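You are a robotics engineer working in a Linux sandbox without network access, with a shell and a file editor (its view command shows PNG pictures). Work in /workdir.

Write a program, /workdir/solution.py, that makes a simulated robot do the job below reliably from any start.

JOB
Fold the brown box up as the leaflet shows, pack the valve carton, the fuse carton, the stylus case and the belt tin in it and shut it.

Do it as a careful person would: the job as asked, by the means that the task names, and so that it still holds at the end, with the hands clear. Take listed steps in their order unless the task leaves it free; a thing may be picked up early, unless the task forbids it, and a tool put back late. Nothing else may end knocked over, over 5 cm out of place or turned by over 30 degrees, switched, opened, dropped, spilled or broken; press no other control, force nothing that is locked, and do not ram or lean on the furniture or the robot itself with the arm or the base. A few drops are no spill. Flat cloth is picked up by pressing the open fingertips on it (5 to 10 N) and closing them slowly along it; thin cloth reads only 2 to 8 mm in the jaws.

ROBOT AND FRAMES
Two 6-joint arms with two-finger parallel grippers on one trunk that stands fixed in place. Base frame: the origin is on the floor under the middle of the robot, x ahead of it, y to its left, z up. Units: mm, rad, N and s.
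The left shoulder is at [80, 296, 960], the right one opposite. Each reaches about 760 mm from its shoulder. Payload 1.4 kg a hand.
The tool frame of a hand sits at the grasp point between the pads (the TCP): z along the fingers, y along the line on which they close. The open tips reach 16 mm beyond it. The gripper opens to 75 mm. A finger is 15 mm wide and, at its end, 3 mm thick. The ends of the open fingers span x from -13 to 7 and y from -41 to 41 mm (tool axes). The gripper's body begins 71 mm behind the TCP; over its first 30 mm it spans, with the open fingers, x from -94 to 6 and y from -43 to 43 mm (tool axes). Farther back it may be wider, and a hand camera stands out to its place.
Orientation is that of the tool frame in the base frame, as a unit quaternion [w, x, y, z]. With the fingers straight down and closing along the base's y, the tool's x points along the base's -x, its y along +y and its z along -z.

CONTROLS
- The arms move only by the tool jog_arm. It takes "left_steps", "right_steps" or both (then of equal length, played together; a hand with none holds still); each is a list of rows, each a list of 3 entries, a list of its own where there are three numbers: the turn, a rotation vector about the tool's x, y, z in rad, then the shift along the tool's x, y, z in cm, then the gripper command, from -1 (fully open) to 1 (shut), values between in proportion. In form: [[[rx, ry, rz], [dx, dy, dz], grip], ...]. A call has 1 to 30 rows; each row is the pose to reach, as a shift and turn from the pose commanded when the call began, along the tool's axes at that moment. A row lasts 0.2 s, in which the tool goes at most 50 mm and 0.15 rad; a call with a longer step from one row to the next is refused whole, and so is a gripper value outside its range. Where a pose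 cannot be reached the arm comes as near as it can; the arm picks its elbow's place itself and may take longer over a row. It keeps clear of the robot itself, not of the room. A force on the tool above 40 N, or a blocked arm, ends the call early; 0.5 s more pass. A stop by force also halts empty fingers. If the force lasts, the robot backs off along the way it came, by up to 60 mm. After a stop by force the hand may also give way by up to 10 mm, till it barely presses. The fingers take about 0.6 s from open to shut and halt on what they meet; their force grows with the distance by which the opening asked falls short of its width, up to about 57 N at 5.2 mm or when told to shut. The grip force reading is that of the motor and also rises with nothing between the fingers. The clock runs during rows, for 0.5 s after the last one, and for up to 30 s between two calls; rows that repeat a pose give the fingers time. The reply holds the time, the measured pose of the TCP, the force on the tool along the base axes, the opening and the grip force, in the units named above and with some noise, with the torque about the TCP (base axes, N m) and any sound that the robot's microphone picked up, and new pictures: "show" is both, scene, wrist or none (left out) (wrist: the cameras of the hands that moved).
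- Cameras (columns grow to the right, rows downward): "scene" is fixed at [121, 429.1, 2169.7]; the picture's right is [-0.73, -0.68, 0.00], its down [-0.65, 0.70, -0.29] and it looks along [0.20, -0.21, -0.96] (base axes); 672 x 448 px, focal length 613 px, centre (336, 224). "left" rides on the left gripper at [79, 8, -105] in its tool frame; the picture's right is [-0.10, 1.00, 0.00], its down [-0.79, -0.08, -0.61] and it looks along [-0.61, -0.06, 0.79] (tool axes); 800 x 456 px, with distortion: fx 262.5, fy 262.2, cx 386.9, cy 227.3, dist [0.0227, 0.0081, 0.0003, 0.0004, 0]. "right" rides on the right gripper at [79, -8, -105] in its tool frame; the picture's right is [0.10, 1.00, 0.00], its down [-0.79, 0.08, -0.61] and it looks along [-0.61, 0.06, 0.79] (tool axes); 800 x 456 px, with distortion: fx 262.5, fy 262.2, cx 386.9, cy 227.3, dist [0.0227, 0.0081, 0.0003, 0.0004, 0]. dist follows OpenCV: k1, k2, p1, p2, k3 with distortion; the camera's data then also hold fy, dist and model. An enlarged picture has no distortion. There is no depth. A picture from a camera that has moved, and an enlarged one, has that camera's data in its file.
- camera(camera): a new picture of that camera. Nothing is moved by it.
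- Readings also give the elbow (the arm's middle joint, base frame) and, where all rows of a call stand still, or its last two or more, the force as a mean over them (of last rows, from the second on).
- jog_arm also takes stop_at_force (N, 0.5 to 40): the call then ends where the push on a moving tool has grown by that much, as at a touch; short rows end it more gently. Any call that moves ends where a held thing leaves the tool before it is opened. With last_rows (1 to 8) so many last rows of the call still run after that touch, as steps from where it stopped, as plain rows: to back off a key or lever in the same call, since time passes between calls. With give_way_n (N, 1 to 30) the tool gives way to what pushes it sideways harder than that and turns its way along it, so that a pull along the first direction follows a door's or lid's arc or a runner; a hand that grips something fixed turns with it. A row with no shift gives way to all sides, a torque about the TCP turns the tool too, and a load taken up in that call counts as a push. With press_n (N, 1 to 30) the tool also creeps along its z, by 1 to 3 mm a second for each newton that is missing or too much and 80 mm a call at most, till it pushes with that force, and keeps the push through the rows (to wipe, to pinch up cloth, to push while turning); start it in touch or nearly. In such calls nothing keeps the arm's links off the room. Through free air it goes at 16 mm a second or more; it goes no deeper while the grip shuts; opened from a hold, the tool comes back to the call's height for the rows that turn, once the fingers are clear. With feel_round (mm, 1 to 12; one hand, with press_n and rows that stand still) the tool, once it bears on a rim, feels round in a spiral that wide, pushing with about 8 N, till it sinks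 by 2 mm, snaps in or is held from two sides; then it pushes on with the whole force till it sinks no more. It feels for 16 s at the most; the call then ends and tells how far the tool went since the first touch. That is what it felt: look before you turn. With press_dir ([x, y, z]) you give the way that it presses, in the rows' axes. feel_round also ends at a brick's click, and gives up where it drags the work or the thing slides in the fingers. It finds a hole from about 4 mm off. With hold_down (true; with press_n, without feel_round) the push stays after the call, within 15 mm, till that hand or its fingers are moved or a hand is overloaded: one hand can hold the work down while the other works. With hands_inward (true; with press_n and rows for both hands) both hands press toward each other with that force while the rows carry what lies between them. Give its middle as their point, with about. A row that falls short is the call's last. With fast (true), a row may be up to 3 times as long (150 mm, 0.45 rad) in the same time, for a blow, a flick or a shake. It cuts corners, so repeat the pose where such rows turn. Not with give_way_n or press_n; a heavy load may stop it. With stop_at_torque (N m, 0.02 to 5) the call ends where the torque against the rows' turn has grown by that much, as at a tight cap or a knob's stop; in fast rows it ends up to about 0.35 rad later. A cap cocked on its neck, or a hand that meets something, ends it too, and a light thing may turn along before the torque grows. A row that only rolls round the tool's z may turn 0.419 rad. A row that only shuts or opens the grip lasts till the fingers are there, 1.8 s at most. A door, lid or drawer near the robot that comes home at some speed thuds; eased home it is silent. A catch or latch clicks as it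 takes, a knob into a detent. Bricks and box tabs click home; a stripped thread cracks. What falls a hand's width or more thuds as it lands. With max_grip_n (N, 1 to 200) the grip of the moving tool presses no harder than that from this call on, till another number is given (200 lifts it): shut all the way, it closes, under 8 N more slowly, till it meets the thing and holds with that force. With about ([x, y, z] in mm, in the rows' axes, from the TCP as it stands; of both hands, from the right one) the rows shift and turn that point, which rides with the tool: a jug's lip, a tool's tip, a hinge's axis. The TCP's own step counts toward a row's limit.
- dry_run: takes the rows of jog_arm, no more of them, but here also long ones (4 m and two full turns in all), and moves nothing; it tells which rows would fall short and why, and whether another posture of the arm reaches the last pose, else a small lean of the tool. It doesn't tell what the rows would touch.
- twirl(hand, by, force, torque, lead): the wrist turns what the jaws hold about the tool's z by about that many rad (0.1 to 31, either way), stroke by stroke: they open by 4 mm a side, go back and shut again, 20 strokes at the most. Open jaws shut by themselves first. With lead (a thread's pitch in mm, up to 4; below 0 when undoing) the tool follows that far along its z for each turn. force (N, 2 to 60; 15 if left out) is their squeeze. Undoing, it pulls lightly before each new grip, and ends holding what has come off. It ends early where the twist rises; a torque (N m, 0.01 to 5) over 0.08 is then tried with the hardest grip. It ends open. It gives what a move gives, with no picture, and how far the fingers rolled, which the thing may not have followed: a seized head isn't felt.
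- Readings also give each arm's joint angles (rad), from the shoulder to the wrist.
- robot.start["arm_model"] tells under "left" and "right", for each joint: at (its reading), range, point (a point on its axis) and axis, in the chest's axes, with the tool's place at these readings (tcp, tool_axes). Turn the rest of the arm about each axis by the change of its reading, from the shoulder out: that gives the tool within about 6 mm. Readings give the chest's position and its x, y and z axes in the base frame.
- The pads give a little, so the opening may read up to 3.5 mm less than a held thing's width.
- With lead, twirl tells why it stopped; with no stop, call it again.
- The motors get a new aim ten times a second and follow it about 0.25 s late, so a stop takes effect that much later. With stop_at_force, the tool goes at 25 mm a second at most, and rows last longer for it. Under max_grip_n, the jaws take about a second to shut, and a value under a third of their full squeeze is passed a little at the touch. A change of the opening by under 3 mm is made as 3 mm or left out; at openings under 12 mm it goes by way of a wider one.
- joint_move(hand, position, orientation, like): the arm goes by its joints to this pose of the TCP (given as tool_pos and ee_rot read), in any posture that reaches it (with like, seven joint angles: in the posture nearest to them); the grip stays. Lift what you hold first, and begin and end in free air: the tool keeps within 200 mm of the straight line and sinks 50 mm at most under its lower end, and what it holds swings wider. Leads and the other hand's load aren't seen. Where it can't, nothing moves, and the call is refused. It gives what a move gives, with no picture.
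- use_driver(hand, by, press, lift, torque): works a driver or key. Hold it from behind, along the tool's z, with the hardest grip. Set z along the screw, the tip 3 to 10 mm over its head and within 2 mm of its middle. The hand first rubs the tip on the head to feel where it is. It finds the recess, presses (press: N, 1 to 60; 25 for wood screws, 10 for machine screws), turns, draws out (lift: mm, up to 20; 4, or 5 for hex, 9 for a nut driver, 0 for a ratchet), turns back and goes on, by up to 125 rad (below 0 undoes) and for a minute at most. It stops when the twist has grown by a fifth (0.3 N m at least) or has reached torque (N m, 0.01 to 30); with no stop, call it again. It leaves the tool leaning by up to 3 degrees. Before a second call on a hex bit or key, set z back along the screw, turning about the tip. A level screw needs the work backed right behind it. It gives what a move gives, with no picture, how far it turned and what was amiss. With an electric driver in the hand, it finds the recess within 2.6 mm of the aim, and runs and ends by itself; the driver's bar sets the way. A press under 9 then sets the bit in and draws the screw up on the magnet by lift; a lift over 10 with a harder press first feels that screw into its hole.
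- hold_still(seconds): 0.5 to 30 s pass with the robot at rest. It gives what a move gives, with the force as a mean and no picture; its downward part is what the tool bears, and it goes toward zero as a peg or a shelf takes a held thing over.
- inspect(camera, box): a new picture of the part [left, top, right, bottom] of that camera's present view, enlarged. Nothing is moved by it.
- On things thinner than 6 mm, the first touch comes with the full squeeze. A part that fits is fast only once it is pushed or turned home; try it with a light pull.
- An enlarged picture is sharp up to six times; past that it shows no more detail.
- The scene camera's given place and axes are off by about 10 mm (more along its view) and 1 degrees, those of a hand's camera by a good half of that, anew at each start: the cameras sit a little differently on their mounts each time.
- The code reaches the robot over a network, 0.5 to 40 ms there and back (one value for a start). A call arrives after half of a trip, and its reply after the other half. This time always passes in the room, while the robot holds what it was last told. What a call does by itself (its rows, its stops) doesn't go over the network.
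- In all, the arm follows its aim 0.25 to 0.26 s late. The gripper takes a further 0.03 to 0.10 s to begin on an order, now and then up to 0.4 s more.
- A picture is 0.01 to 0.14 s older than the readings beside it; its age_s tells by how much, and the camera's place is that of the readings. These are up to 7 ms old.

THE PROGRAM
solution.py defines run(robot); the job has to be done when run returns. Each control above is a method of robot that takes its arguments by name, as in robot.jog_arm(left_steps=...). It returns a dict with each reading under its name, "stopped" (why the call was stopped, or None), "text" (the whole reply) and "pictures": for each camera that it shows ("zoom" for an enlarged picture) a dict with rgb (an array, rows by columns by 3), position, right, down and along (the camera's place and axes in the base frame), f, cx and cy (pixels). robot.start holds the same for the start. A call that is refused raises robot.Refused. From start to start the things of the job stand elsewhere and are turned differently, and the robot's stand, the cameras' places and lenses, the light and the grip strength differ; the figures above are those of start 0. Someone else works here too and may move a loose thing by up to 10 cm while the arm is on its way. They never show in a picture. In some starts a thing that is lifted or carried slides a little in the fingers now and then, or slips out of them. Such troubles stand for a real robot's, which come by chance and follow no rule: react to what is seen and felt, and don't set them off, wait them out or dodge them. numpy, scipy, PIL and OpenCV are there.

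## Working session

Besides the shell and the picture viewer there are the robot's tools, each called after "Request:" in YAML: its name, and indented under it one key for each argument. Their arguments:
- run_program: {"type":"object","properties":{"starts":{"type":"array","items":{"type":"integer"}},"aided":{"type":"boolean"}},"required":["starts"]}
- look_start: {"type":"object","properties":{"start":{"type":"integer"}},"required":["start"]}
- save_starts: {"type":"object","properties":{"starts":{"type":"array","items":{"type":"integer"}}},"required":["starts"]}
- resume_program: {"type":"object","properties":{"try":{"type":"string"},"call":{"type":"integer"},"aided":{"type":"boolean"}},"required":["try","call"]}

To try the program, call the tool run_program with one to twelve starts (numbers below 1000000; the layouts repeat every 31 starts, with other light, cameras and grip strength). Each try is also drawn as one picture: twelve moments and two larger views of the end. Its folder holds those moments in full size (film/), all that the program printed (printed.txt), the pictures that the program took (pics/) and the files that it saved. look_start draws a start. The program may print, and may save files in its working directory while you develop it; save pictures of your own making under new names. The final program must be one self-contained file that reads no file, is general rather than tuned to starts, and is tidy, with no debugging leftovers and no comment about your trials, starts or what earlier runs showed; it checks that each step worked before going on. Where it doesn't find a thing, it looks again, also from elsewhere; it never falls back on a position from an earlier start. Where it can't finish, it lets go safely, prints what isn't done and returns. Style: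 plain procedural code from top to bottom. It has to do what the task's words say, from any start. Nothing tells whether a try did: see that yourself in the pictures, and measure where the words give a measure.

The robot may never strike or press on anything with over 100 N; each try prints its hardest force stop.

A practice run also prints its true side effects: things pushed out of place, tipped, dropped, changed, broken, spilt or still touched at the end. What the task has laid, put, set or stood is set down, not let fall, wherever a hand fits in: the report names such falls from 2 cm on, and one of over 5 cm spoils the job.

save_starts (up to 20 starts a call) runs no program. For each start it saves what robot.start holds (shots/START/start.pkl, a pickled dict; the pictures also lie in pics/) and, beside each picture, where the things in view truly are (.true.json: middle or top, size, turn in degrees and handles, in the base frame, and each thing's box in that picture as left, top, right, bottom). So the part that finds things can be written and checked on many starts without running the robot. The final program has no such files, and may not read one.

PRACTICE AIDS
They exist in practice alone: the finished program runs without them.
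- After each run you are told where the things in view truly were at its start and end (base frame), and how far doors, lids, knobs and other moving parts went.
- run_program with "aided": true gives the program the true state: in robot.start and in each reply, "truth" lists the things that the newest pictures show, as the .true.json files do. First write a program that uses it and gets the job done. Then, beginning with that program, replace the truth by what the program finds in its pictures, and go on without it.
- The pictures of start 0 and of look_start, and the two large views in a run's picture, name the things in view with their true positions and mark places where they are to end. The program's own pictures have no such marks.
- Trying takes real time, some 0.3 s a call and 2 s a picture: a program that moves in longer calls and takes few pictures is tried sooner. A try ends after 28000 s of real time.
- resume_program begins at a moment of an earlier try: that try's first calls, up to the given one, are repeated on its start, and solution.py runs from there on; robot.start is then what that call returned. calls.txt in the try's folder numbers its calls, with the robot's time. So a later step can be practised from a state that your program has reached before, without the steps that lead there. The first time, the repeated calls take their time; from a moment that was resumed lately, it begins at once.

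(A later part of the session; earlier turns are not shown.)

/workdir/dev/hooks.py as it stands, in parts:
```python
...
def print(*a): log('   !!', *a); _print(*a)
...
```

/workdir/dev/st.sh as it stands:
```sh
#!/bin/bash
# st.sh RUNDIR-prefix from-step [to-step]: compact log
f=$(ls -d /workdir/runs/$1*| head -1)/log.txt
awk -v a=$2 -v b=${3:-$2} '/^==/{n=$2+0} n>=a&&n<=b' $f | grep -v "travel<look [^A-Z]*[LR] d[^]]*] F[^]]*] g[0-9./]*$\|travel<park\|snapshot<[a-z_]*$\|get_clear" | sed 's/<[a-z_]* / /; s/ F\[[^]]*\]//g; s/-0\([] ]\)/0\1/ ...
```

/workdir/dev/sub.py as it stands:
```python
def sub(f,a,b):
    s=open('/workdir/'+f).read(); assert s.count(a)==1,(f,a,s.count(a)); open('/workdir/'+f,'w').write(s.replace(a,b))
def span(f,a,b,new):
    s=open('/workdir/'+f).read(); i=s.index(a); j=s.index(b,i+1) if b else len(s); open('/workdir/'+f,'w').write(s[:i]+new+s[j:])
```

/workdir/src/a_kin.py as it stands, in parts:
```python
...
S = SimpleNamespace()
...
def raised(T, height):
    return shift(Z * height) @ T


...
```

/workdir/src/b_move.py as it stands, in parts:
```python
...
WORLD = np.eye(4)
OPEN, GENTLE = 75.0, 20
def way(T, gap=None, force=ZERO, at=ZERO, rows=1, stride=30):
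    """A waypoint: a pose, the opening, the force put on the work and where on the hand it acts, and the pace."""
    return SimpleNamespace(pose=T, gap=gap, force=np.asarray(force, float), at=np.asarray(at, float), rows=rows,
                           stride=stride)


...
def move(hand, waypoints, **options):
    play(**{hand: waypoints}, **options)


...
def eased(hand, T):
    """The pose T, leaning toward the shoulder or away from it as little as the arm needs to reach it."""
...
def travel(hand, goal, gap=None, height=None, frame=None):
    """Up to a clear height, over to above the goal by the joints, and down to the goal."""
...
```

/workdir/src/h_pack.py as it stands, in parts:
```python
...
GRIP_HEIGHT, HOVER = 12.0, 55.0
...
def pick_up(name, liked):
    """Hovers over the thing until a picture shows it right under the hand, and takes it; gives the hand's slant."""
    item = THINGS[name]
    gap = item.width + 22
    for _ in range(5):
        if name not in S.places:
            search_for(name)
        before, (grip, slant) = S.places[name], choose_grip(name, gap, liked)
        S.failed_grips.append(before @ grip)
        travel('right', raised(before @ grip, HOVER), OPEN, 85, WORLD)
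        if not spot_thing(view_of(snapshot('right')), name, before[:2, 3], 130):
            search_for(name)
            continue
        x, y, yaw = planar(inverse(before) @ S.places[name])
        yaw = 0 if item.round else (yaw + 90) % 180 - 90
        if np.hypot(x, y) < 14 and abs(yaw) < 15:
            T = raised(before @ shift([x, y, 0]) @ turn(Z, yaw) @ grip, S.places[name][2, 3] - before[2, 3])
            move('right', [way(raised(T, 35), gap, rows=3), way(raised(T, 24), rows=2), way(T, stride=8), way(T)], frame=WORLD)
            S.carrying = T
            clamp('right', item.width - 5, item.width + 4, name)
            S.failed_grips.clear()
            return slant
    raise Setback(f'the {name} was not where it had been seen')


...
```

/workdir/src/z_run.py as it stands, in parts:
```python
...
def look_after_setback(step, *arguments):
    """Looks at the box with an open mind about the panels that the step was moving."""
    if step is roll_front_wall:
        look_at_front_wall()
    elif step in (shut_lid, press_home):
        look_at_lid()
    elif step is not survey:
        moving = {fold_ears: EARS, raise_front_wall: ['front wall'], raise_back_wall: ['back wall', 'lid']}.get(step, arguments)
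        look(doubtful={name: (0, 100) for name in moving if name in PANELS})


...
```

```bash
cd /workdir && cp -r src bak/src_1530 && python3 - <<'E'
exec(open('dev/sub.py').read())
sub('src/h_pack.py',"""        travel('right', raised(before @ grip, HOVER), OPEN, 85, WORLD)
""","""        travel('right', eased('right', raised(before @ grip, HOVER + 1.6 * max(0, slant - 20))), OPEN, 85, WORLD)
""")
sub('src/h_pack.py',"""            S.failed_grips.clear()
            return slant
""","""            S.failed_grips.clear()
            return slant
        S.failed_grips.pop()
""")
sub('src/h_pack.py',"""            move('right', [way(raised(T, 35), gap, rows=3), way(raised(T, 24), rows=2), way(T, stride=8), way(T)], frame=WORLD)""",
"""            move('right', [way(raised(T, 35), gap, stride=12), way(raised(T, 24), rows=3), way(T, stride=8), way(T)], frame=WORLD)""")
sub('src/z_run.py','''    """Looks at the box with an open mind about the panels that the step was moving."""
''','''    """Looks at the box with an open mind about the panels that the step was moving; things are to be sought anew."""
    S.places.clear()
''')
E
cat src/b_move.py; python3 dev/mkres.py 101_start62 13 16
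```

```text
# ---------------------------------------------------------------- moving

WORLD = np.eye(4)
OPEN, GENTLE = 75.0, 20


def way(T, gap=None, force=ZERO, at=ZERO, rows=1, stride=30):
    """A waypoint: a pose, the opening, the force put on the work and where on the hand it acts, and the pace."""
    return SimpleNamespace(pose=T, gap=gap, force=np.asarray(force, float), at=np.asarray(at, float), rows=rows,
                           stride=stride)


def ask(control, **arguments):
    try:
        reply = getattr(S.robot, control)(**arguments)
    except S.robot.Refused as refusal:
        raise Setback(f'{control} was refused: {refusal}')
    if 'left_tool_pos' in reply:
        S.reading = reply
    S.heard += str(reply.get('heard', ''))
    return reply


def read_pose(hand):
    rotation = Rotation.from_quat(np.roll(S.reading[hand + '_ee_rot'], -1)).as_matrix()
    return pose(rotation, S.reading[hand + '_tool_pos']) @ TCP_TO_TIPS


def read_joints(hand):
    return solve_arm(hand, read_pose(hand))[0]


def true_pose(hand):
    return tips_at(hand, read_joints(hand))


def opening(hand):
    return S.reading[hand + '_finger_gap']


def squeeze(hand):
    return S.reading[hand + '_gripper_force']


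def aim(hand):
    """The pose last aimed at, in the box frame."""
    return inverse(S.box) @ S.aim[hand].pose


def take_over(hand, gap):
    """After a stop, the arm holds the pose that it has got to."""
    S.command[hand], S.joints[hand] = read_pose(hand), read_joints(hand)
    S.aim[hand], S.lag[hand] = way(true_pose(hand), gap), np.zeros(6)


def command_for(hand, T, force, at):
    """The pose to command so that the soft arm, with its offsets and its friction, is at T and pushes with force."""
    q, room = joints_for(hand, T)
    if room < -0.02:
        raise Setback(f'the {hand} arm does not reach {np.round(T[:3, 3])}')
    S.lag[hand] = np.clip(S.lag[hand] + (q - S.joints[hand]) * FRICTION_LAG / FRICTION_LAG[0], -FRICTION_LAG, FRICTION_LAG)
    S.joints[hand] = q
    bend = jacobian(hand, q, at) @ force / STIFFNESS
    bend *= min(1, 92 / (1e-6 + np.linalg.norm(bend @ jacobian(hand, q, ZERO))))
    return as_read(hand, np.clip(q + S.lag[hand] + bend, LOWEST + 0.003, HIGHEST - 0.003))


def rows_for(hand, waypoints, frame):
    rows = []
    for point in waypoints:
        start = S.aim[hand]
        end = way(frame @ point.pose, start.gap if point.gap is None else point.gap, frame[:3, :3] @ point.force, point.at)
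        count = max(point.rows, steps_needed(start.pose, end.pose, point.stride))
        for share in np.arange(1, count + 1) / count:
            target = command_for(hand, between(start.pose, end.pose, share), start.force + share * (end.force - start.force),
                                 start.at + share * (end.at - start.at))
            rows.append((target, start.gap + share * (end.gap - start.gap)))
        S.aim[hand] = end
    return rows


def send(rows, grip):
    """Sends as many of the rows (a pose and a gap for each hand) as fit in a call; tells how many were carried out."""
    steps, served = {hand: [] for hand in rows[0]}, []
    origin = {hand: TCP_TO_TIPS @ inverse(S.command[hand]) for hand in steps}
    for index, row in enumerate(rows):
        parts = max(steps_needed(S.command[hand], T, 44, 0.14) for hand, (T, _) in row.items())
        if len(served) + parts > 30:
            break
        for hand, (T, gap) in row.items():
            for part in range(1, parts + 1):
                change = origin[hand] @ between(S.command[hand], T, part / parts) @ inverse(TCP_TO_TIPS)
                steps[hand].append([spin_of(change[:3, :3]).tolist(), (change[:3, 3] / 10).tolist(),
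                                    float(np.clip(1 - 2 * gap / OPEN, -1, 1))])
            S.command[hand] = T
        served += [index] * parts
    reply = ask('jog_arm', max_grip_n=grip if S.carrying is None else GENTLE, **{hand + '_steps': own for hand, own in steps.items()})
    trouble = reply['stopped'] or ' '.join(str(text) for key, text in reply.items() if 'out of reach' in key)
    if not trouble:
        return served[-1] + 1
    for hand in HANDS if reply['stopped'] else steps:
        S.command[hand] = read_pose(hand)
        S.adrift.add(hand)
    row = re.search(r'row (\d+)', trouble)
    if 'left the tool' in trouble and S.carrying is None:
        return served[min(int(row[1]), len(served)) - 1 if row else -1]
    for hand in S.adrift:
        take_over(hand, S.aim[hand].gap)
    raise Setback(f'a move ended early: {trouble}')


def play(left=None, right=None, frame=None, grip=200):
    """Takes one hand or both through waypoints, in the box frame unless another is named; a row stopped twice is passed."""
    frame = S.box if frame is None else frame
    before = dict(S.aim)
    try:
        own = {hand: rows_for(hand, points, frame) for hand, points in zip(HANDS, (left, right)) if points}
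    except Setback:
        S.aim = before
        raise
    rows = [{hand: own[hand][min(index, len(own[hand]) - 1)] for hand in own} for index in range(max(map(len, own.values())))]
    stalled = False
    while rows:
        done = send(rows, grip)
        rows, stalled = rows[max(done, stalled):], not done


def move(hand, waypoints, **options):
    play(**{hand: waypoints}, **options)


def outward(hand, place):
    """The azimuth from the shoulder to a place."""
    return atan2(place[1] - SHOULDER[hand][1], place[0] - SHOULDER[hand][0])


def eased(hand, T):
    """The pose T, leaning toward the shoulder or away from it as little as the arm needs to reach it."""
    axis = heading(outward(hand, T[:3, 3]) + 90)
    for lean in (0, -5, 5, -10, 10, -15, 15, -20, 20, -30, 30, -40, -50):
        leaning = turn(axis, lean, T[:3, 3]) @ T
        if joints_for(hand, leaning)[1] > 0.06:
            return leaning
    return T


def at_height(hand, T, height):
    return eased(hand, raised(T, max(0, TABLE + height - T[2, 3])))


def travel(hand, goal, gap=None, height=None, frame=None):
    """Up to a clear height, over to above the goal by the joints, and down to the goal."""
    goal, height = (S.box if frame is None else frame) @ goal, height or clear_height()
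    first, last = at_height(hand, S.aim[hand].pose, height), at_height(hand, goal, height)
    q_first, q_last = joints_for(hand, first)[0], joints_for(hand, last)[0]
    count = int(abs(q_last - q_first).max() / 0.3) + 1
    over = [tips_at(hand, q_first + (q_last - q_first) * k / count) for k in range(1, count + 1)]
    path = [way(first)] + [way(at_height(hand, T, height - 5), gap, stride=40) for T in over] + [way(goal), way(goal)]
    move(hand, path, frame=WORLD)


def rest_pose(hand):
    return hand_pose([250, 370 * SIDE[hand], TABLE + 220], 180)


def anchor(hand, T):
    """Goes to T in free air by an absolute move, after which the pose commanded is known exactly."""
    q = joints_for(hand, T)[0]
    target = as_read(hand, q)
    tcp = target @ inverse(TCP_TO_TIPS)
    ask('joint_move', hand=hand, position=tcp[:3, 3].tolist(), like=np.insert(q, 2, 0).tolist(),
        orientation=np.roll(Rotation.from_matrix(tcp[:3, :3]).as_quat(), 1).tolist())
    S.command[hand], S.joints[hand], S.aim[hand] = target, q, way(T, S.aim[hand].gap)
    S.lag[hand] = np.zeros(6)
    S.adrift.discard(hand)


def park(hand):
    if np.linalg.norm(S.aim[hand].pose[:3, 3] - rest_pose(hand)[:3, 3]) > 20:
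        travel(hand, rest_pose(hand), OPEN, max(130, clear_height()), WORLD)
    if hand in S.adrift:
        anchor(hand, rest_pose(hand))


def set_jaws(hand, gap, rows=3):
    move(hand, [way(aim(hand), gap), way(aim(hand), rows=rows)])


def clamp(hand, least, most, what):
    """Shuts the jaws, anew if they halt softly, and makes sure that they hold something between least and most thick."""
    set_jaws(hand, 0)
    if squeeze(hand) < 14:
        set_jaws(hand, opening(hand) + 7, 2)
        set_jaws(hand, 0)
    if not least <= opening(hand) <= most:
        raise Setback(f'the {hand} hand did not get hold of the {what}')


def let_go(hand, gap):
    set_jaws(hand, gap, 2)
    if opening(hand) < gap - 5:
        set_jaws(hand, gap + 5, 6)
    if opening(hand) < gap - 5:
        raise Setback(f'the {hand} hand did not open')


def follow(hand, steps, force, most):
    """Takes a hand through (waypoint, direction) steps, pushing harder that way until its fingertip keeps up."""
    for point, direction in steps:
        for _ in range(4):
            move(hand, [way(point.pose, point.gap, point.force + force * direction, point.at, rows=2)])
            push = S.box[:3, :3] @ direction
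            behind = (moved(S.aim[hand].pose, point.at) - moved(true_pose(hand), point.at)) @ push
            levers = jacobian(hand, S.joints[hand], point.at) @ push
            force = float(np.clip(force + 0.7 * behind / (levers @ (levers / STIFFNESS)), 0, most))
            if behind < 5 or force >= most:
                break
    return force


def backed_out(T, length):
    return T @ shift([0, 0, -length])


resume 101_start62 call 592
```

Request:
resume_program:
  try: "101_start62"
  call: 592
  aided: true

```text
start 62: the program ran to its end; ended at 2823 s after 249 calls; force stops 1, the hardest at 40 N; side effects: none; picture: runs/102_start62/film.png
truly, at the start (base frame, mm): brown box middle [519.0, 294.0, 741.0], turned 29.0 degrees; valve carton middle [431.0, -19.0, 762.0], turned -90.0 degrees; brown box inside top [519.0, 296.0, 743.0], turned 29.0 degrees; fuse carton middle [498.0, -51.0, 762.0], turned -105.0 degrees; stylus case middle [571.0, -24.0, 760.0], turned -84.0 degrees; belt tin middle [642.0, -61.0, 759.0], turned -96.0 degrees; brown box left side middle [414.0, 236.0, 741.0], turned to 0.0 degrees (shut 90.0, open 0.0); brown box left back ear middle [369.0, 317.0, 741.0], turned to 0.0 degrees (shut 90.0, open 0.0); brown box left front ear middle [460.0, 153.0, 741.0], turned to -0.0 degrees (shut 90.0, open 0.0); brown box left lid wing middle [334.0, 402.0, 741.0], turned to 0.0 degrees (shut 90.0, open 0.0); order board middle [544.0, -41.0, 745.0], turned -96.0 degrees; brown box back wall middle [474.0, 376.0, 741.0], turned to -0.0 degrees (shut 90.0, open 0.0); brown box lid middle [432.0, 453.0, 741.0], turned to -0.0 degrees (shut 90.0, open 0.0); brown box front wall middle [565.0, 213.0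, 741.0], turned to -0.0 degrees (shut 90.0, open 0.0); brown box wall top middle [578.0, 189.0, 741.0], turned to -0.0 degrees (shut 90.0, open 0.0); brown box inner wall middle [591.0, 165.0, 741.0], turned to -0.0 degrees (shut 90.0, open 0.0)
truly, at the end (base frame, mm): brown box middle [356.0, 368.0, 741.0], turned 37.0 degrees; brown box inside top [355.0, 369.0, 743.0], turned 37.0 degrees; brown box lid middle [351.0, 374.0, 789.0], turned to 92.8 degrees (shut 90.0, open 0.0); brown box left lid wing middle [281.0, 318.0, 771.0], turned to 96.1 degrees (shut 90.0, open 0.0); brown box left side middle [278.0, 310.0, 766.0], turned to 89.2 degrees (shut 90.0, open 0.0); brown box back wall middle [314.0, 425.0, 766.0], turned to 87.4 degrees (shut 90.0, open 0.0); brown box wall top middle [395.0, 315.0, 790.0], turned to 86.1 degrees (shut 90.0, open 0.0); brown box left front ear middle [341.0, 275.0, 766.0], turned to 89.6 degrees (shut 90.0, open 0.0); brown box lid flap middle [390.0, 322.0, 769.0], turned to 86.8 degrees (shut 90.0, open 0.0); brown box inner wall middle [393.0, 318.0, 766.0], turned to 93.1 degrees (shut 90.0, open 0.0); brown box front wall middle [397.0, 312.0, 766.0], turned to 89.4 degrees (shut 90.0, open 0.0); brown box right lid wing middle [428.0, 427.0, 771.0], turned to 88.1 degrees (shut 90.0, open 0.0); brown box right side middle [433.0, 426.0, 766.0], turned to 89.8 degrees (shut 90.0, open 0.0); putty tin middle [620.0, -275.0, 757.0], turned -100.0 degrees
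truly, parts that move: brown box left side turns from 90 (shut) to 0 (open) degrees: 0 at the start, 0 to 136 on the way, 89.2 at the end; brown box left back ear turns from 90 (shut) to 0 (open) degrees: 0 at the start, -1.9 to 140.2 on the way, 89.4 at the end; brown box left front ear turns from 90 (shut) to 0 (open) degrees: -0 at the start, -1.9 to 139.3 on the way, 89.6 at the end; brown box left lid wing turns from 90 (shut) to 0 (open) degrees: 0 at the start, 0 to 169.9 on the way, 96.1 at the end; brown box back wall turns from 90 (shut) to 0 (open) degrees: -0 at the start, -1 to 90.5 on the way, 87.4 at the end; brown box lid turns from 90 (shut) to 0 (open) degrees: -0 at the start, -0.3 to 95.5 on the way, 92.8 at the end; brown box front wall turns from 90 (shut) to 0 (open) degrees: -0 at the start, -1.7 to 91.1 on the way, 89.4 at the end; brown box wall top turns from 90 (shut) to 0 (open) degrees: -0 at the start, -0.1 to 97.2 on the way, 86.1 at the end
While trying to press the lid and the tabs home: a move ended early: row 1 (row 1: the arm can't take that pose from this posture; short by 0.0 mm and 0.07 rad)
While trying to press the lid and the tabs home: the box was not made out
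While trying to press the lid and the tabs home: the box was not made out
While trying to press the lid and the tabs home: the box was not made out
While trying to press the lid and the tabs home: the box was not made out
While trying to press the lid and the tabs home: the box was not made out
While trying to press the lid and the tabs home: the box was not made out
While trying to press the lid and the tabs home: the box was not made out
While trying to press the lid and the tabs home: the box was not made out
While trying to press the lid and the tabs home: the box was not made out
While trying to press the lid and the tabs home: the box was not made out
While trying to press the lid and the tabs home: the box was not made out
Not done: press the lid and the tabs home.
13:18 14:22 15:15 16:188 FAILED real 2417s cpu 918s
```

```bash
cd /workdir && dev/st.sh 102_start62 15 16 | head -50 | cut -c1-220; cat src/i_shut.py
```

```text
== 15 shut the lid
   PLAN [412 161 -10] margin 23 worth 0 
#633 travel L d[-2 1 0] g0.0/44
#634 shut_lid L d[-1 -2 0] g0.0/44
#635 travel R d[-1 0 1] g0.0/43
#636 shut_lid R d[-3 -4 -9] g0.0/44
#637 shut_lid L d[-5 -4 -3] g0.0/44 LID40 BW82
#638 shut_lid L d[-7 0 -4] g60 BW90 LID56 LB90
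#639 shut_lid R d[0 0 1] g0.0/44 RB90
#640 shut_lid R d[-1 5 2] g0.0/44 L d[-6 -2 -3] g60 FL100 LID58
#641 shut_lid R d[-1 -1 0] g0.0/44 L d[-6 -1 -2] g57 FL117 BW89 LID68
#642 shut_lid R d[0 -4 -10] g0.0/44 L d[-8 3 -4] g55.0/3 FL110 BW86 LID83
#643 shut_lid R d[-3 -1 -3] g0.0/44 L d[-8 -5 -5] g54 brown[409 150 741 -12 0] valve[359 178 755 -103 0] fuse[468 160 755 -102 0] 
#644 shut_lid L d[-1 0 0] g54 FL85 BW88 LB89
   fit match 0.75 support 115 doubt 0.5 {}
   fit match 0.45 support 82 doubt 0.4 {'LID': (20, 6.7), 'FL': (62, 10.0)}
   fit match 0.38 support 77 doubt 0.4 {'LID': (35, 3.3), 'FL': (62, 3.5)}
   fit match 0.44 support 75 doubt 0.5 {'LID': (52, 4.0), 'FL': (62, 5.4)}
   LOOK [410 146 -11] err [1 -6 1] WT80/86 IW99/93 RW90/94 FL88/85
== 16 press the lid and the tabs home
#648 travel L d[-3 3 -2] g31 
#649 take_hold L d[-3 3 22] g31 LID96
#650 set_jaws L d[2 2 21] g1.9/57 brown[413 150 748 -12 5] valve[360 177 757 -103 5] fuse[466 158 766 -102 5] stylus[404 136 759 -
#651 slide_to L d[10 -17 21] g1.9/57
#652 set_jaws L d[9 -19 24] g29 brown[421 149 741 -12 0] valve[368 176 755 -104 0] fuse[473 158 755 -102 0] stylus[412 135 753 -10
   !! While trying to press the lid and the tabs home: a move ended early: row 1 (row 1: the arm can't take that pose from this po
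#659 anchor<park
   fit match 0.03 support 4 doubt 1.3 {}
   fit match 0.04 support 4 doubt 2.0 {'LID': (20, 5.0), 'FL': (62, 9.9)}
   fit match 0.02 support 2 doubt 2.3 {'LID': (35, 4.3), 'FL': (70, 2.9)}
   fit match 0.07 support 12 doubt 1.5 {'LID': (52, 3.4), 'FL': (70, 2.7)}
   fit match 0.01 support 1 doubt 1.5 {}
   fit match 0.02 support 1 doubt 2.3 {'LID': (20, 10.0), 'FL': (62, 10.0)}
   fit match 0.02 support 1 doubt 2.3 {'LID': (35, 10.0), 'FL': (62, 10.0)}
   fit match 0.05 support 3 doubt 2.0 {'LID': (52, 3.1), 'FL': (33, 1.2)}
   fit match 0.02 support 2 doubt 2.4 {}
   fit match 0.06 support 10 doubt 1.6 {'LID': (20, 5.0), 'FL': (62, 4.6)}
   fit match 0.11 support 16 doubt 2.7 {'LID': (35, 4.6), 'FL': (62, 4.2)}
   fit match 0.02 support 2 doubt 3.0 {'LID': (52, 4.2), 'FL': (62, 8.5)}
   fit match 0.00 support 0 doubt 10.0 {}
   fit match 0.16 support 14 doubt 2.0 {'LID': (20, 5.1), 'FL': (62, 5.1)}
   fit match 0.16 support 11 doubt 3.9 {'LID': (35, 6.0), 'FL': (62, 10.0)}
   fit match 0.06 support 3 doubt 2.1 {'LID': (52, 4.4), 'FL': (62, 7.2)}
#664 travel L d[-3 0 0] g74 RW88
   fit match 0.03 support 5 doubt 2.0 {}
   fit match 0.02 support 3 doubt 1.3 {'LID': (20, 8.2), 'FL': (62, 10.0)}
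   fit match 0.07 support 12 doubt 1.8 {'LID': (35, 3.5), 'FL': (62, 4.5)}
   fit match 0.08 support 12 doubt 2.0 {'LID': (46, 2.8), 'FL': (62, 5.6)}
   fit match 0.09 support 9 doubt 4.0 {}
   fit match 0.00 support 0 doubt 1.5 {'LID': (20, 10.0), 'FL': (62, 10.0)}


# ---------------------------------------------------------------- shutting the lid

LID_X = -10


def rearward(angle):
    return np.array([0, cos(angle), sin(angle)])


def on_lid(wall, lid, reach):
    """The point of the lid's outer face that lies reach from its crease."""
    return [LID_X, 69, HALF_CARD] + 48 * rearward(wall) + reach * rearward(wall + lid) - HALF_CARD * rearward(wall + lid + 90)


def behind_lid(wall, lid, reach, force=ZERO, gap=0, **pace):
    """The left hand's front finger behind the lid."""
    total = wall + lid
    tip = on_lid(wall, lid, reach) if total > 65 else on_lid(wall, lid, 129) - (129 - reach) * rearward(65)
    return fingertip(tip + 2.3 * cos(np.clip(total - 65, 0, 90)) * Y, -1, 35, gap, np.interp(total, [50, 120], [27, 14]), force, **pace)


def astride_lid(lid, down, forward, **pace):
    """The left hand's front finger pressing the lid down, and its rear one holding the back wall up."""
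    tip = on_lid(90, lid, 50)
    _, back, up = np.array([LID_X, 71.5, 38]) - tip
    point = fingertip(tip, -1, atan2(-up, back), np.hypot(back, up), 14, [0, -forward, -down], **pace)
    point.at = point.at * (down - forward) / (down + forward + 1e-6)
    return point


def shoehorn(y, z, push=0, down=0, **pace):
    """The right hand's shut fingers, whose rear face bears on the edge of the lid's flap."""
    return fingertip([LID_X, y, z], 1, -24, 0, 0, [0, push, -down], **pace)


def at_flap_edge(angle, push, **pace):
    _, y, z = on_lid(90, 64, 129) + 39.6 * rearward(154 + angle)
    return shoehorn(y - 2, max(57, z - 14), push, 0.22 * push, **pace)


def look_at_lid():
    shut = {'back wall': 88, 'lid': 94, 'lid flap': 88, 'left lid wing': 90, 'right lid wing': 90, 'left back ear': 89,
            'right back ear': 89}
    ajar = [({'back wall': wall, 'lid': lid, 'lid flap': 62}, {'lid': (lid - 20, lid + 15), 'lid flap': (30, 90)})
            for wall, lid in ((33, 20), (48, 35), (52, 52))]
    look(guesses=[(shut, {})] + ajar)


def lid_is_shut():
    return S.angles['back wall'] > 75 and S.angles['back wall'] + S.angles['lid'] > 165


def shut_lid():
    """The left hand brings the lid over and presses it down while the right one guides its flap in behind the front wall."""
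    if lid_is_shut():
        return True
    wall, lid = S.angles['back wall'], S.angles['lid']
    reach = np.interp(wall + lid, [50, 120], [105, 76])
    first = shift(22 * rearward(max(wall + lid, 90) - 90)) @ behind_lid(wall, lid, reach).pose
    arrange([plan([way(first, 0), way(backed_out(first, 50), 0), behind_lid(62, 24, 90), behind_lid(90, 30, 76), astride_lid(58, 0, 0), astride_lid(86, 0, 0)],
                  [on_wall_top(LID_X), way(raised(on_wall_top(LID_X).pose, 25), 0), shoehorn(-118, 75), shoehorn(-48, 38), shoehorn(-80, 100)],
                  [(LID_X, -69), (LID_X, 69)])])
    travel('left', backed_out(first, 50), 0)
    move('left', [way(first, stride=15)])
    T = on_wall_top(LID_X).pose
    travel('right', raised(T, 25), 0, 100)
    move('right', [way(raised(T, 8), rows=2), way(T, rows=3), on_wall_top(LID_X, 4, rows=2), on_wall_top(LID_X, 15, rows=5)])
    half = max(30, min(lid, 55))
    move('left', [behind_lid(a, b, far, force * rearward(max(a + b, 65) + 100))
                  for a, b, far, force in ramp(14, (wall, 90), (lid, half), (reach, 76), (1.5, 2.6))])
    move('left', [behind_lid(90, b, far, force * rearward(way_), gap)
                  for b, far, force, way_, gap in ramp(10, (half, 58), (76, 50), (2.6, 4.2), (190 + half, 268), (0, 60))]
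         + [astride_lid(58, 4.2, 0, rows=3)])
    move('right', [way(T, rows=4), way(raised(T, 7), rows=2), way(shift([0, -55, 14]) @ T, stride=15),
                   way(shift([0, -30, 0]) @ at_flap_edge(46, 0).pose, rows=2), way(shift([0, -16, 0]) @ at_flap_edge(46, 0).pose, rows=2)])
    tuck = list(zip(range(46, 95, 8), (1, 2, 3, 3.8, 4.4, 4.8, 5.2)))
    play([astride_lid(60, 4.2, 0.7 * push, rows=2) for _, push in tuck], [at_flap_edge(angle, push, rows=2) for angle, push in tuck])
    play([astride_lid(64, 5.5, 4, rows=4), astride_lid(70, 9, 4, rows=4)], [shoehorn(-49, 56, 5.5, rows=4), shoehorn(-48, 39, 5.5, rows=4)])
    play([astride_lid(76, 15, 3, rows=4), astride_lid(82, 19, 1, rows=4)], [shoehorn(-50, 39, 4, rows=4), shoehorn(-53, 42, 1, rows=4)])
    play([astride_lid(86, 16, 0, rows=4), astride_lid(90, 12, 3, rows=4)], [shoehorn(-62, 58, rows=4), shoehorn(-80, 100, rows=4)])
    move('left', [way(aim('left'), rows=5), way(raised(aim('left'), 90), stride=10)])
    look_at_lid()
    return lid_is_shut()



def press_home():
    """Presses the front wall's tabs and the lid's front home once more, and feels whether the lid lies level."""
    press_wall_top([(LID_X, 2)])
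    touch = shoehorn(-40, 48).pose
    move('right', [way(raised(touch, 25)), way(raised(touch, 8), rows=2), shoehorn(-40, 48, down=2, rows=4), way(touch, force=-2 * Z, rows=2)])
    height = true_pose('right')[2, 3] - TABLE
    move('right', [way(raised(touch, 40))])
    return height < 56
```

View /workdir/runs/102_start62/film.png

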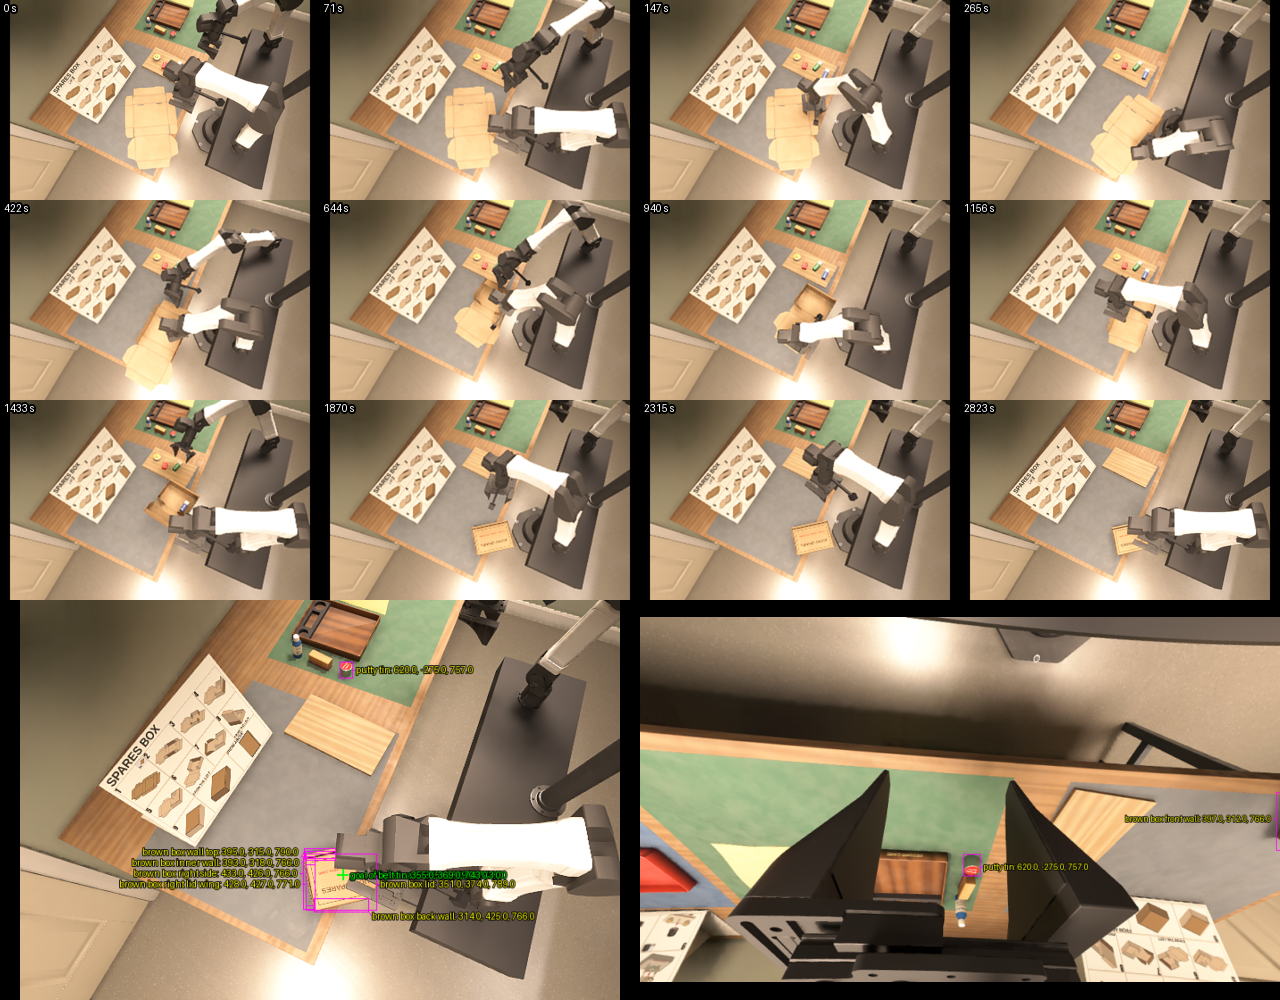

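```bash
cd /workdir && grep -A16 "== 16" runs/102_start62/log.txt | cut -c1-260; sed -n 215,448p src/f_fold.py
```

```text
== 16 press the lid and the tabs home
#648 travel<take_hold L d[-3 3 -2] F[-1 -0 0] g31.9/0
#649 take_hold<move_box L d[-3 3 22] F[-6 -1 22] g31.5/0 LID96
#650 set_jaws<clamp L d[2 2 21] F[-6 -1 19] g1.9/57 brown[413 150 748 -12 5] valve[360 177 757 -103 5] fuse[466 158 766 -102 5] stylus[404 136 759 -104 5] belt[414 191 759 -47 5] LS92
#651 slide_to<move_box L d[10 -17 21] F[-4 -8 18] g1.9/57
#652 set_jaws<let_go L d[9 -19 24] F[0 0 2] g29.8/0 brown[421 149 741 -12 0] valve[368 176 755 -104 0] fuse[473 158 755 -102 0] stylus[412 135 753 -103 0] belt[421 190 752 -47 0]
   !! While trying to press the lid and the tabs home: a move ended early: row 1 (row 1: the arm can't take that pose from this posture; short by 0.0 mm and 0.07 rad)
#653 get_clear R d[-2 2 2] F[2 1 1] g75.0/0
#654 get_clear R d[-0 -0 2] F[-1 -0 -3] g75.0/0
#655 travel<park R d[-1 -1 -1] F[0 -1 2] g75.0/0
#656 get_clear L d[-1 1 -1] F[-1 1 1] g51.4/0 brown[431 148 741 -12 0] valve[376 175 755 -103 0] fuse[480 157 755 -102 0] stylus[419 135 753 -103 0] belt[428 189 752 -47 0] LS90
#657 get_clear L d[-10 20 -25] F[1 -0 -2] g51.7/0 brown[415 169 755 -13 8] valve[363 197 776 -104 8] fuse[465 177 762 -103 8] stylus[403 156 768 -104 8] belt[413 210 767 -48 8]
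#658 travel<park L d[-6 18 -23] F[0 -0 -1] g74.5/0 brown[356 368 741 37 0] valve[360 383 755 -32 0] fuse[414 422 755 -54 0] stylus[412 380 753 -47 0] belt[375 416 752 -5 0] LID93 LW96 FL87
#659 anchor<park
#660 travel<look L d[2 -0 -1] F[-6 1 -1] g74.5/0
#661 snapshot<look
   fit match 0.03 support 4 doubt 1.3 {}
        return True
    paths = [way(backed_out(ear_grip(name, angle), back), 36) for name in open_ears for angle, back in ((0, 42), (0, 0), (70, 0), (EAR_TOP, 0))]
    holds = [(hand_pose([0, -158, 3.5], 180, lean, -80), worth) for lean, worth in ((45, 0), (38, -10))]
    T = arrange([plan(paths, [way(T, 0), way(raised(T, 30), 0)], [(0, -158)], worth, hold=T) for T, worth in holds]).hold
    travel('left', eased('left', S.box @ hand_pose([-60, 70, 110], 180)), frame=WORLD)
    travel('right', raised(T, 30), 0)
    move('right', [way(raised(T, 8), stride=15), way(T, rows=3), way(T, force=-3 * Z, rows=2), way(T, force=-15 * Z, rows=3)])
    for name in open_ears:
        fold_ear(name)
    move('right', [way(T, rows=3), way(raised(T, 70))])
    look(doubtful={name: (0, 100) for name in open_ears})
    return all(S.angles[name] >= EAR_REST for name in EARS)


# ---------------------------------------------------------------- the front wall

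def along_strip(angle):
    return np.array([0, -cos(angle), sin(angle)])


def off_strip(angle):
    return np.array([0, sin(angle), cos(angle)])


def straddle(middle, lean, slant):
    """The jaws along the box's y and the camera to the left; the hand leans backward by lean, and to the left by slant."""
    return slanted(hand_pose(middle, 180, lean, 90), slant)


def fingertip(tip, finger, lean, gap, slant, force=ZERO, **pace):
    """A waypoint for one fingertip of the right hand: finger is 1 for the rear one and -1 for the front one."""
    T = straddle(np.asarray(tip, float), lean, slant)
    return way(shift(-finger * gap / 2 * T[:3, 1]) @ T, gap, force, [0, finger * gap / 2, 0], **pace)


def holding_side(angle=89, press=0, rows=1):
    """The left hand on the left side, leaning back out of the right hand's way."""
    return way(side_grip('left side', angle, 30, 90, 26), None, [0, -press / 6, -press], rows=rows)


def under_front_wall(angle, slant, force=0):
    tip = [5, -69, HALF_CARD] + 35 * along_strip(angle) - HALF_CARD * off_strip(angle)
    return fingertip(tip, -1, -46, OPEN, slant, force * off_strip(angle))


def raise_front_wall():
    """The left hand lifts the blank's front end, and a finger of the right hand goes under it and pushes it upright."""
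    if S.angles['front wall'] >= 25:
        return True

    def entry(slant):
        return [fingertip([5, y, z], -1, -50, OPEN, slant, stride=9) for y, z in ((-192, 45), (-190, 18), (-172, 16), (-125, 6), (-103, 6))]

    tilted = turn(X, -5, 285 * Y) @ holding_side(68).pose
    slant = arrange([plan([holding_side(), way(backed_out(holding_side(78).pose, 42), 36), way(tilted)],
                          entry(slant) + [under_front_wall(90, slant)], [(-70, 0), (0, -69), (0, 170)], worth, slant=slant)
                     for slant, worth in ((10, 0), (20, -8))], (0, -20)).slant
    take_hold('left', holding_side(S.angles['left side'] + 2).pose, 36, 1, 5, 'left side')
    path = entry(slant)
    travel('right', path[0].pose, OPEN)
    play([way(tilted, rows=5), way(tilted, rows=2)], [way(path[1].pose, at=path[1].at, rows=5)])
    move('right', path[2:])
    play([holding_side(rows=5), holding_side(press=18, rows=4)], [way(path[-1].pose, force=5 * Z, at=path[-1].at, rows=7)])
    follow('right', [(under_front_wall(angle, slant), off_strip(angle)) for angle in (40, 55, 65, 75, 85, 92, 98)], 5, 14)
    move('right', [under_front_wall(angle, slant, force) for angle, force in ramp(5, (90, 45), (7, 0))]
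         + [fingertip([5, y, z], -1, -48, OPEN, slant, stride=12) for y, z in ((-125, 17), (-185, 28), (-215, 60))])
    move('left', [holding_side(80, rows=4)])
    leave_hold('left', 30)
    S.angles['front wall'] = 38
    look(focus=(0, -30), doubtful={'front wall': (0, 70)})
    return S.angles['front wall'] >= 25


def on_inner_wall(front, top, inner, reach):
    """The point of the inner wall's outer face that lies reach from its crease."""
    total = front + top + inner
    return ([5, -69, HALF_CARD] + 48 * along_strip(front) + 7 * along_strip(front + top) + reach * along_strip(total)
            - HALF_CARD * off_strip(total))


def taking_down(slant):
    """The steps in which the rear finger takes the inner wall down, with the front finger close before the wall."""
    return [(fingertip([5, -34, height], 1, -5, 37, slant), -Z) for height in (24, 18, 12, 6, 3)]


def rolling_flat(slant):
    """The way in, and the stages in which the rear finger stands the strip up and bends it over the ears.

    A stage is its steps, its first push and its hardest one.
    """
    def step(tip, lean, gap, push):
        return fingertip(tip, 1, lean, gap, slant), off_strip(push)

    first = S.angles['front wall'] - 5
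    touch = on_inner_wall(first, S.angles['wall top'], S.angles['inner wall'], 14)
    entry = [fingertip(touch + off, 1, -50, 10, slant, stride=10) for off in ([0, -56, 25], [0, -48, -2], [0, -2, -2])]
    up = [step(on_inner_wall(front, bend, bend, 14), lean, gap, front + 2 * bend)
          for front, bend, lean, gap in ramp(6, (first, 90), (0, 5), (-50, -40), (10, 50))]
    over = [step(on_inner_wall(90, top, 8, 14), lean, 50, 96 + 0.8 * top) for top, lean in ramp(9, (5, 104), (-40, -15))]
    across = [step(on_inner_wall(90, 90, inner, reach), -15, 50, push) for inner, reach, push in ((5, 21, 145), (10, 28, 150), (25, 28, 190))]
    across += [step(on_inner_wall(90, 95, 35, 28), lean, gap, 200) for lean, gap in ramp(2, (-15, -5), (50, 37))]
    return entry, [(up, 1, 8), (over, 6, 22), (across + taking_down(slant), 6, 16)]


def rolling_curled(slant):
    """The same for a strip that has been rolled and has sprung open: the front finger holds it up."""
    def step(front, back, height):
        lean, gap = atan2(front - height, back + 70.4), np.hypot(front - height, back + 70.4)
        return fingertip([5, back, height], 1, lean, gap, slant, 5 * Y), -Z

    first = S.angles['front wall']
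    touch = under_front_wall(first, slant)
    entry = [way(shift(off) @ touch.pose, OPEN, stride=10) for off in ([0, -48, 20], [0, -45, -2], [0, -5, -2])]
    up = [(under_front_wall(angle, slant), off_strip(angle)) for angle, in ramp(6, (first, 90))]
    over = [step(*place) for place in ((36, -28, 74), (36, -37, 58), (33, -37, 49), (30, -36, 40), (25, -35, 31))]
    return entry, [(up, 1, 8), (over + taking_down(slant), 0, 16)]


def squeezing(gap, height, lean, slant):
    """The jaws round the rolled wall, with the front finger on its face."""
    return straddle([5, gap / 2 - 70.4, height], lean, slant)


def look_at_front_wall():
    sprung = {**dict.fromkeys(LOCKED, 80), 'front wall': 50, 'wall top': 50, 'inner wall': 55}
    ranges = {'front wall': (0, 70)}
    look(focus=(0, -20), guesses=[(LOCKED, {}), (sprung, ranges), ({**sprung, 'wall top': 15, 'inner wall': 10}, ranges)])


def front_wall_is_rolled():
    return S.angles['inner wall'] == LOCKED['inner wall']


def roll_front_wall():
    """Rolls the front wall's strip over the ears and squeezes the inner wall against them."""
    if front_wall_is_rolled():
        return True
    if not raise_front_wall():
        return False
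    rolling = rolling_curled if S.angles['wall top'] + S.angles['inner wall'] > 60 else rolling_flat

    def waypoints(slant):
        entry, stages = rolling(slant)
        return (entry + [point for steps, _, _ in stages for point, _ in steps[::-4]]
                + [way(squeezing(10, 60, -3, slant), 25), way(squeezing(10, 5, 2.5, slant), 25)])

    slant = arrange([plan([holding_side(), way(backed_out(holding_side(78).pose, 42), 36)], waypoints(slant), [(-70, 0), (0, -69)],
                          worth, slant=slant) for slant, worth in ((10, 0), (20, -6), (28, -14))], (0, -20)).slant
    take_hold('left', holding_side(S.angles['left side'] + 2).pose, 36, 1, 5, 'left side')
    move('left', [holding_side(rows=3), holding_side(press=18, rows=4)])
    entry, stages = rolling(slant)
    travel('right', entry[0].pose, entry[0].gap)
    move('right', entry[1:])
    for stage in stages:
        follow('right', *stage)
    S.heard = ''
    move('right', [way(squeezing(gap, 4, -3, slant), 0) for gap in (37, 30, 20, 10, 10)]
         + [way(squeezing(10, 5, 2.5, slant), force=-4 * Z, rows=rows) for rows in (4, 2)])
    move('right', [way(squeezing(10, 5, 2, slant), gap, rows=rows) for gap, rows in ((13, 7), (25, 2))]
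         + [way(squeezing(10, 8, -3, slant), rows=3), way(squeezing(10, 80, -3, slant), stride=15)])
    move('left', [holding_side(rows=2), holding_side(88, rows=2)])
    leave_hold('left', 30)
    look_at_front_wall()
    return front_wall_is_rolled()


def on_wall_top(x, press=0, lean=-56, over=2, **pace):
    """The right hand's shut fingers, leaning far forward, on the front wall's top with their tips over its inner edge."""
    return fingertip([x, over - 60.5, 52 - over * cos(lean) / sin(-lean)], 1, lean, 0, 0, [0, press / 7, -press], **pace)


def press_wall_top(places):
    """Presses the front wall's top at each place, given as its x and how far the tips reach over the edge."""
    lean = arrange([plan(right=[way(raised(on_wall_top(x, 0, lean, over).pose, up), 0) for x, over in places for up in (0, 25)],
                         rests=[(x, -69) for x, _ in places], worth=worth, lean=lean) for lean, worth in ((-56, 0), (-45, -5))]).lean
    park('left')
    travel('right', raised(on_wall_top(places[0][0], 0, lean).pose, 22), 0, 100)
    for x, over in places:
        T = on_wall_top(x, 0, lean, over).pose
        move('right', [way(raised(T, 14), stride=15), way(T, rows=3)] + [on_wall_top(x, 23, lean, over, rows=rows) for rows in (8, 3)])
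        move('right', [way(T, rows=4), way(raised(T, 24), rows=2)])


def lock_tabs():
    """Presses the front wall's top down until both tabs have clicked into the floor."""
    if not roll_front_wall():
        return False
    for places in ([(5, 3)], [(5, 9)], [(-45, 5), (45, 5)]):
        if S.heard.count('click') < 2:
            press_wall_top(places)
    if S.heard.count('click') < 2:
        look_at_front_wall()
        if front_wall_is_rolled():
            work_front_wall()
    return S.heard.count('click') >= 2


# ---------------------------------------------------------------- the back wall

def tipped(angle, slant, press=0, **pace):
    """The left hand on the front wall, when the tray is tipped back by angle and pressed down at its back crease."""
    T = turn(X, -angle, PANELS['back wall'].crease) @ straddle([0, -65.5, 26], 0, slant)
    return way(T, 0, -press * Z, moved(inverse(T), 112 * Y), **pace)


def work_front_wall(tip=0):
    """Takes the front wall, tips the tray back by tip and down again, and leans the wall inward, which seats its tabs."""
    slant = arrange([plan([tipped(angle, slant) for angle in (tip, 0, tip / 2)] + [way(backed_out(tipped(0, slant).pose, 42), 40)],
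                          rests=[(-60, 69), (60, 69), (-60, 135), (60, 135)], worth=worth, slant=slant)
                     for slant, worth in ((20, 0), (8, -4), (30, -4))]).slant
    park('right')
    upright = tipped(0, slant).pose
    take_hold('left', upright, 40, 6, 12, 'front wall')
    try:
        move('left', [tipped(angle, slant, min(12, angle)) for angle in [*range(0, tip, 4), tip, tip]])
    except Setback as setback:
        print(f'While tipping the tray: {setback}')
        tip = int(np.degrees(np.linalg.norm(spin_of(upright[:3, :3].T @ aim('left')[:3, :3]))))
    move('left', [tipped(angle, slant, max(0, angle / 4 - 10)) for angle in [*range(tip, 0, -6), 0]] + [way(upright, force=-4 * Z, rows=4)])
    move('left', [way(turn(X, -lean, [0, -65.5, 30]) @ upright, force=-16 * Z, rows=rows) for lean, rows in ((0, 5), (8, 5), (16, 5), (16, 2))])
    move('left', [way(aim('left'), 24, rows=6)])
    leave_hold('left', 30)


def raise_back_wall():
    """Tips the tray onto its back wall and down again, which creases the back wall so that it stays up."""
    if S.angles['back wall'] < 22:
        work_front_wall(84)
        S.angles.update({'back wall': 33, 'lid': 17})
        look(doubtful={'back wall': (0, 60), 'lid': (0, 40)})
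    press_wall_top([(5, 2), (5, 9)])
    return S.angles['back wall'] >= 22
```

```bash
cd /workdir && grep -h "take_hold<" runs/101_start*/log.txt runs/091_start*/log.txt | grep -v "travel<" | python3 -c "
import sys,re,numpy as np
L=[l for l in sys.stdin]
d=np.array([[float(v) for v in re.search(r'd\[([^\]]*)\]',l)[1].split()] for l in L])
n=np.linalg.norm(d,axis=1); print(len(n), np.percentile(n,[50,90,99,100]))
for i in np.argsort(-n)[:8]: print(L[i].strip()[:150])
"; grep -n "def search_pose" -A22 src/c_box.py
```

```text
301 [2.44948974 4.12310563 6.78232998 9.16515139]
#165 take_hold<fold_ear L d[2 -4 8] F[1 1 2] g36.0/0
#134 take_hold<fold_ear L d[3 -4 7] F[0 -1 3] g36.0/0
#141 take_hold<fold_ear L d[4 -1 7] F[-0 0 4] g36.0/0
#222 take_hold<move_box L d[-6 -1 -3] F[-2 0 0] g32.2/0
#124 take_hold<fold_ear L d[1 -2 6] F[-2 1 5] g36.3/0
#152 take_hold<fold_ear L d[2 -1 5] F[2 1 3] g36.0/0
#145 take_hold<fold_ear L d[2 0 5] F[1 0 3] g36.1/0
#167 take_hold<move_box L d[-4 -3 -2] F[-1 0 1] g32.6/0
197:def search_pose(view, box, angles, reach, swing, step):
198-    """The best pose on a grid round box, reach wide to all sides and turned by up to swing."""
199-    edges = visible_edges(angles, moved(inverse(box), view.pose[:3, 3]))
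200-    sparse = slice(None, None, 3 if step > 5 else 2)
201-    edges = SimpleNamespace(**{key: value[sparse] for key, value in vars(edges).items()})
202-    x, y, yaw = planar(box)
203-    far = np.linalg.norm(view.pose[:3, 3] - box[:3, 3])
204-    blur = float(np.clip(np.round(0.7 * step * view.focal[0] / far), 2, 6))
205-    dx, dy = np.mgrid[-reach:reach + 1:step, -reach:reach + 1:step].reshape(2, -1)
206-    best = (-np.inf, box)
207-    for twist in np.arange(-swing, swing + 0.1, step / 2):
208-        boxes = on_table(x + dx, y + dy, yaw + twist)
209-        score = edge_score(view, inverse(view.pose) @ boxes, edges, blur)
210-        if score.max() > best[0]:
211-            best = (score.max(), boxes[score.argmax()])
212-    return best[1]
213-
214-
215-def search_angle(view, box, angles, name, low, high):
216-    seen, eye = inverse(view.pose) @ box, moved(inverse(box), view.pose[:3, 3])
217-    tries = np.arange(low, high + 0.1, 2.5)
218-    scores = [edge_score(view, seen, visible_edges({**angles, name: angle}, eye, name), 1.5) for angle in tries]
219-    return tries[np.argmax(scores)]
```

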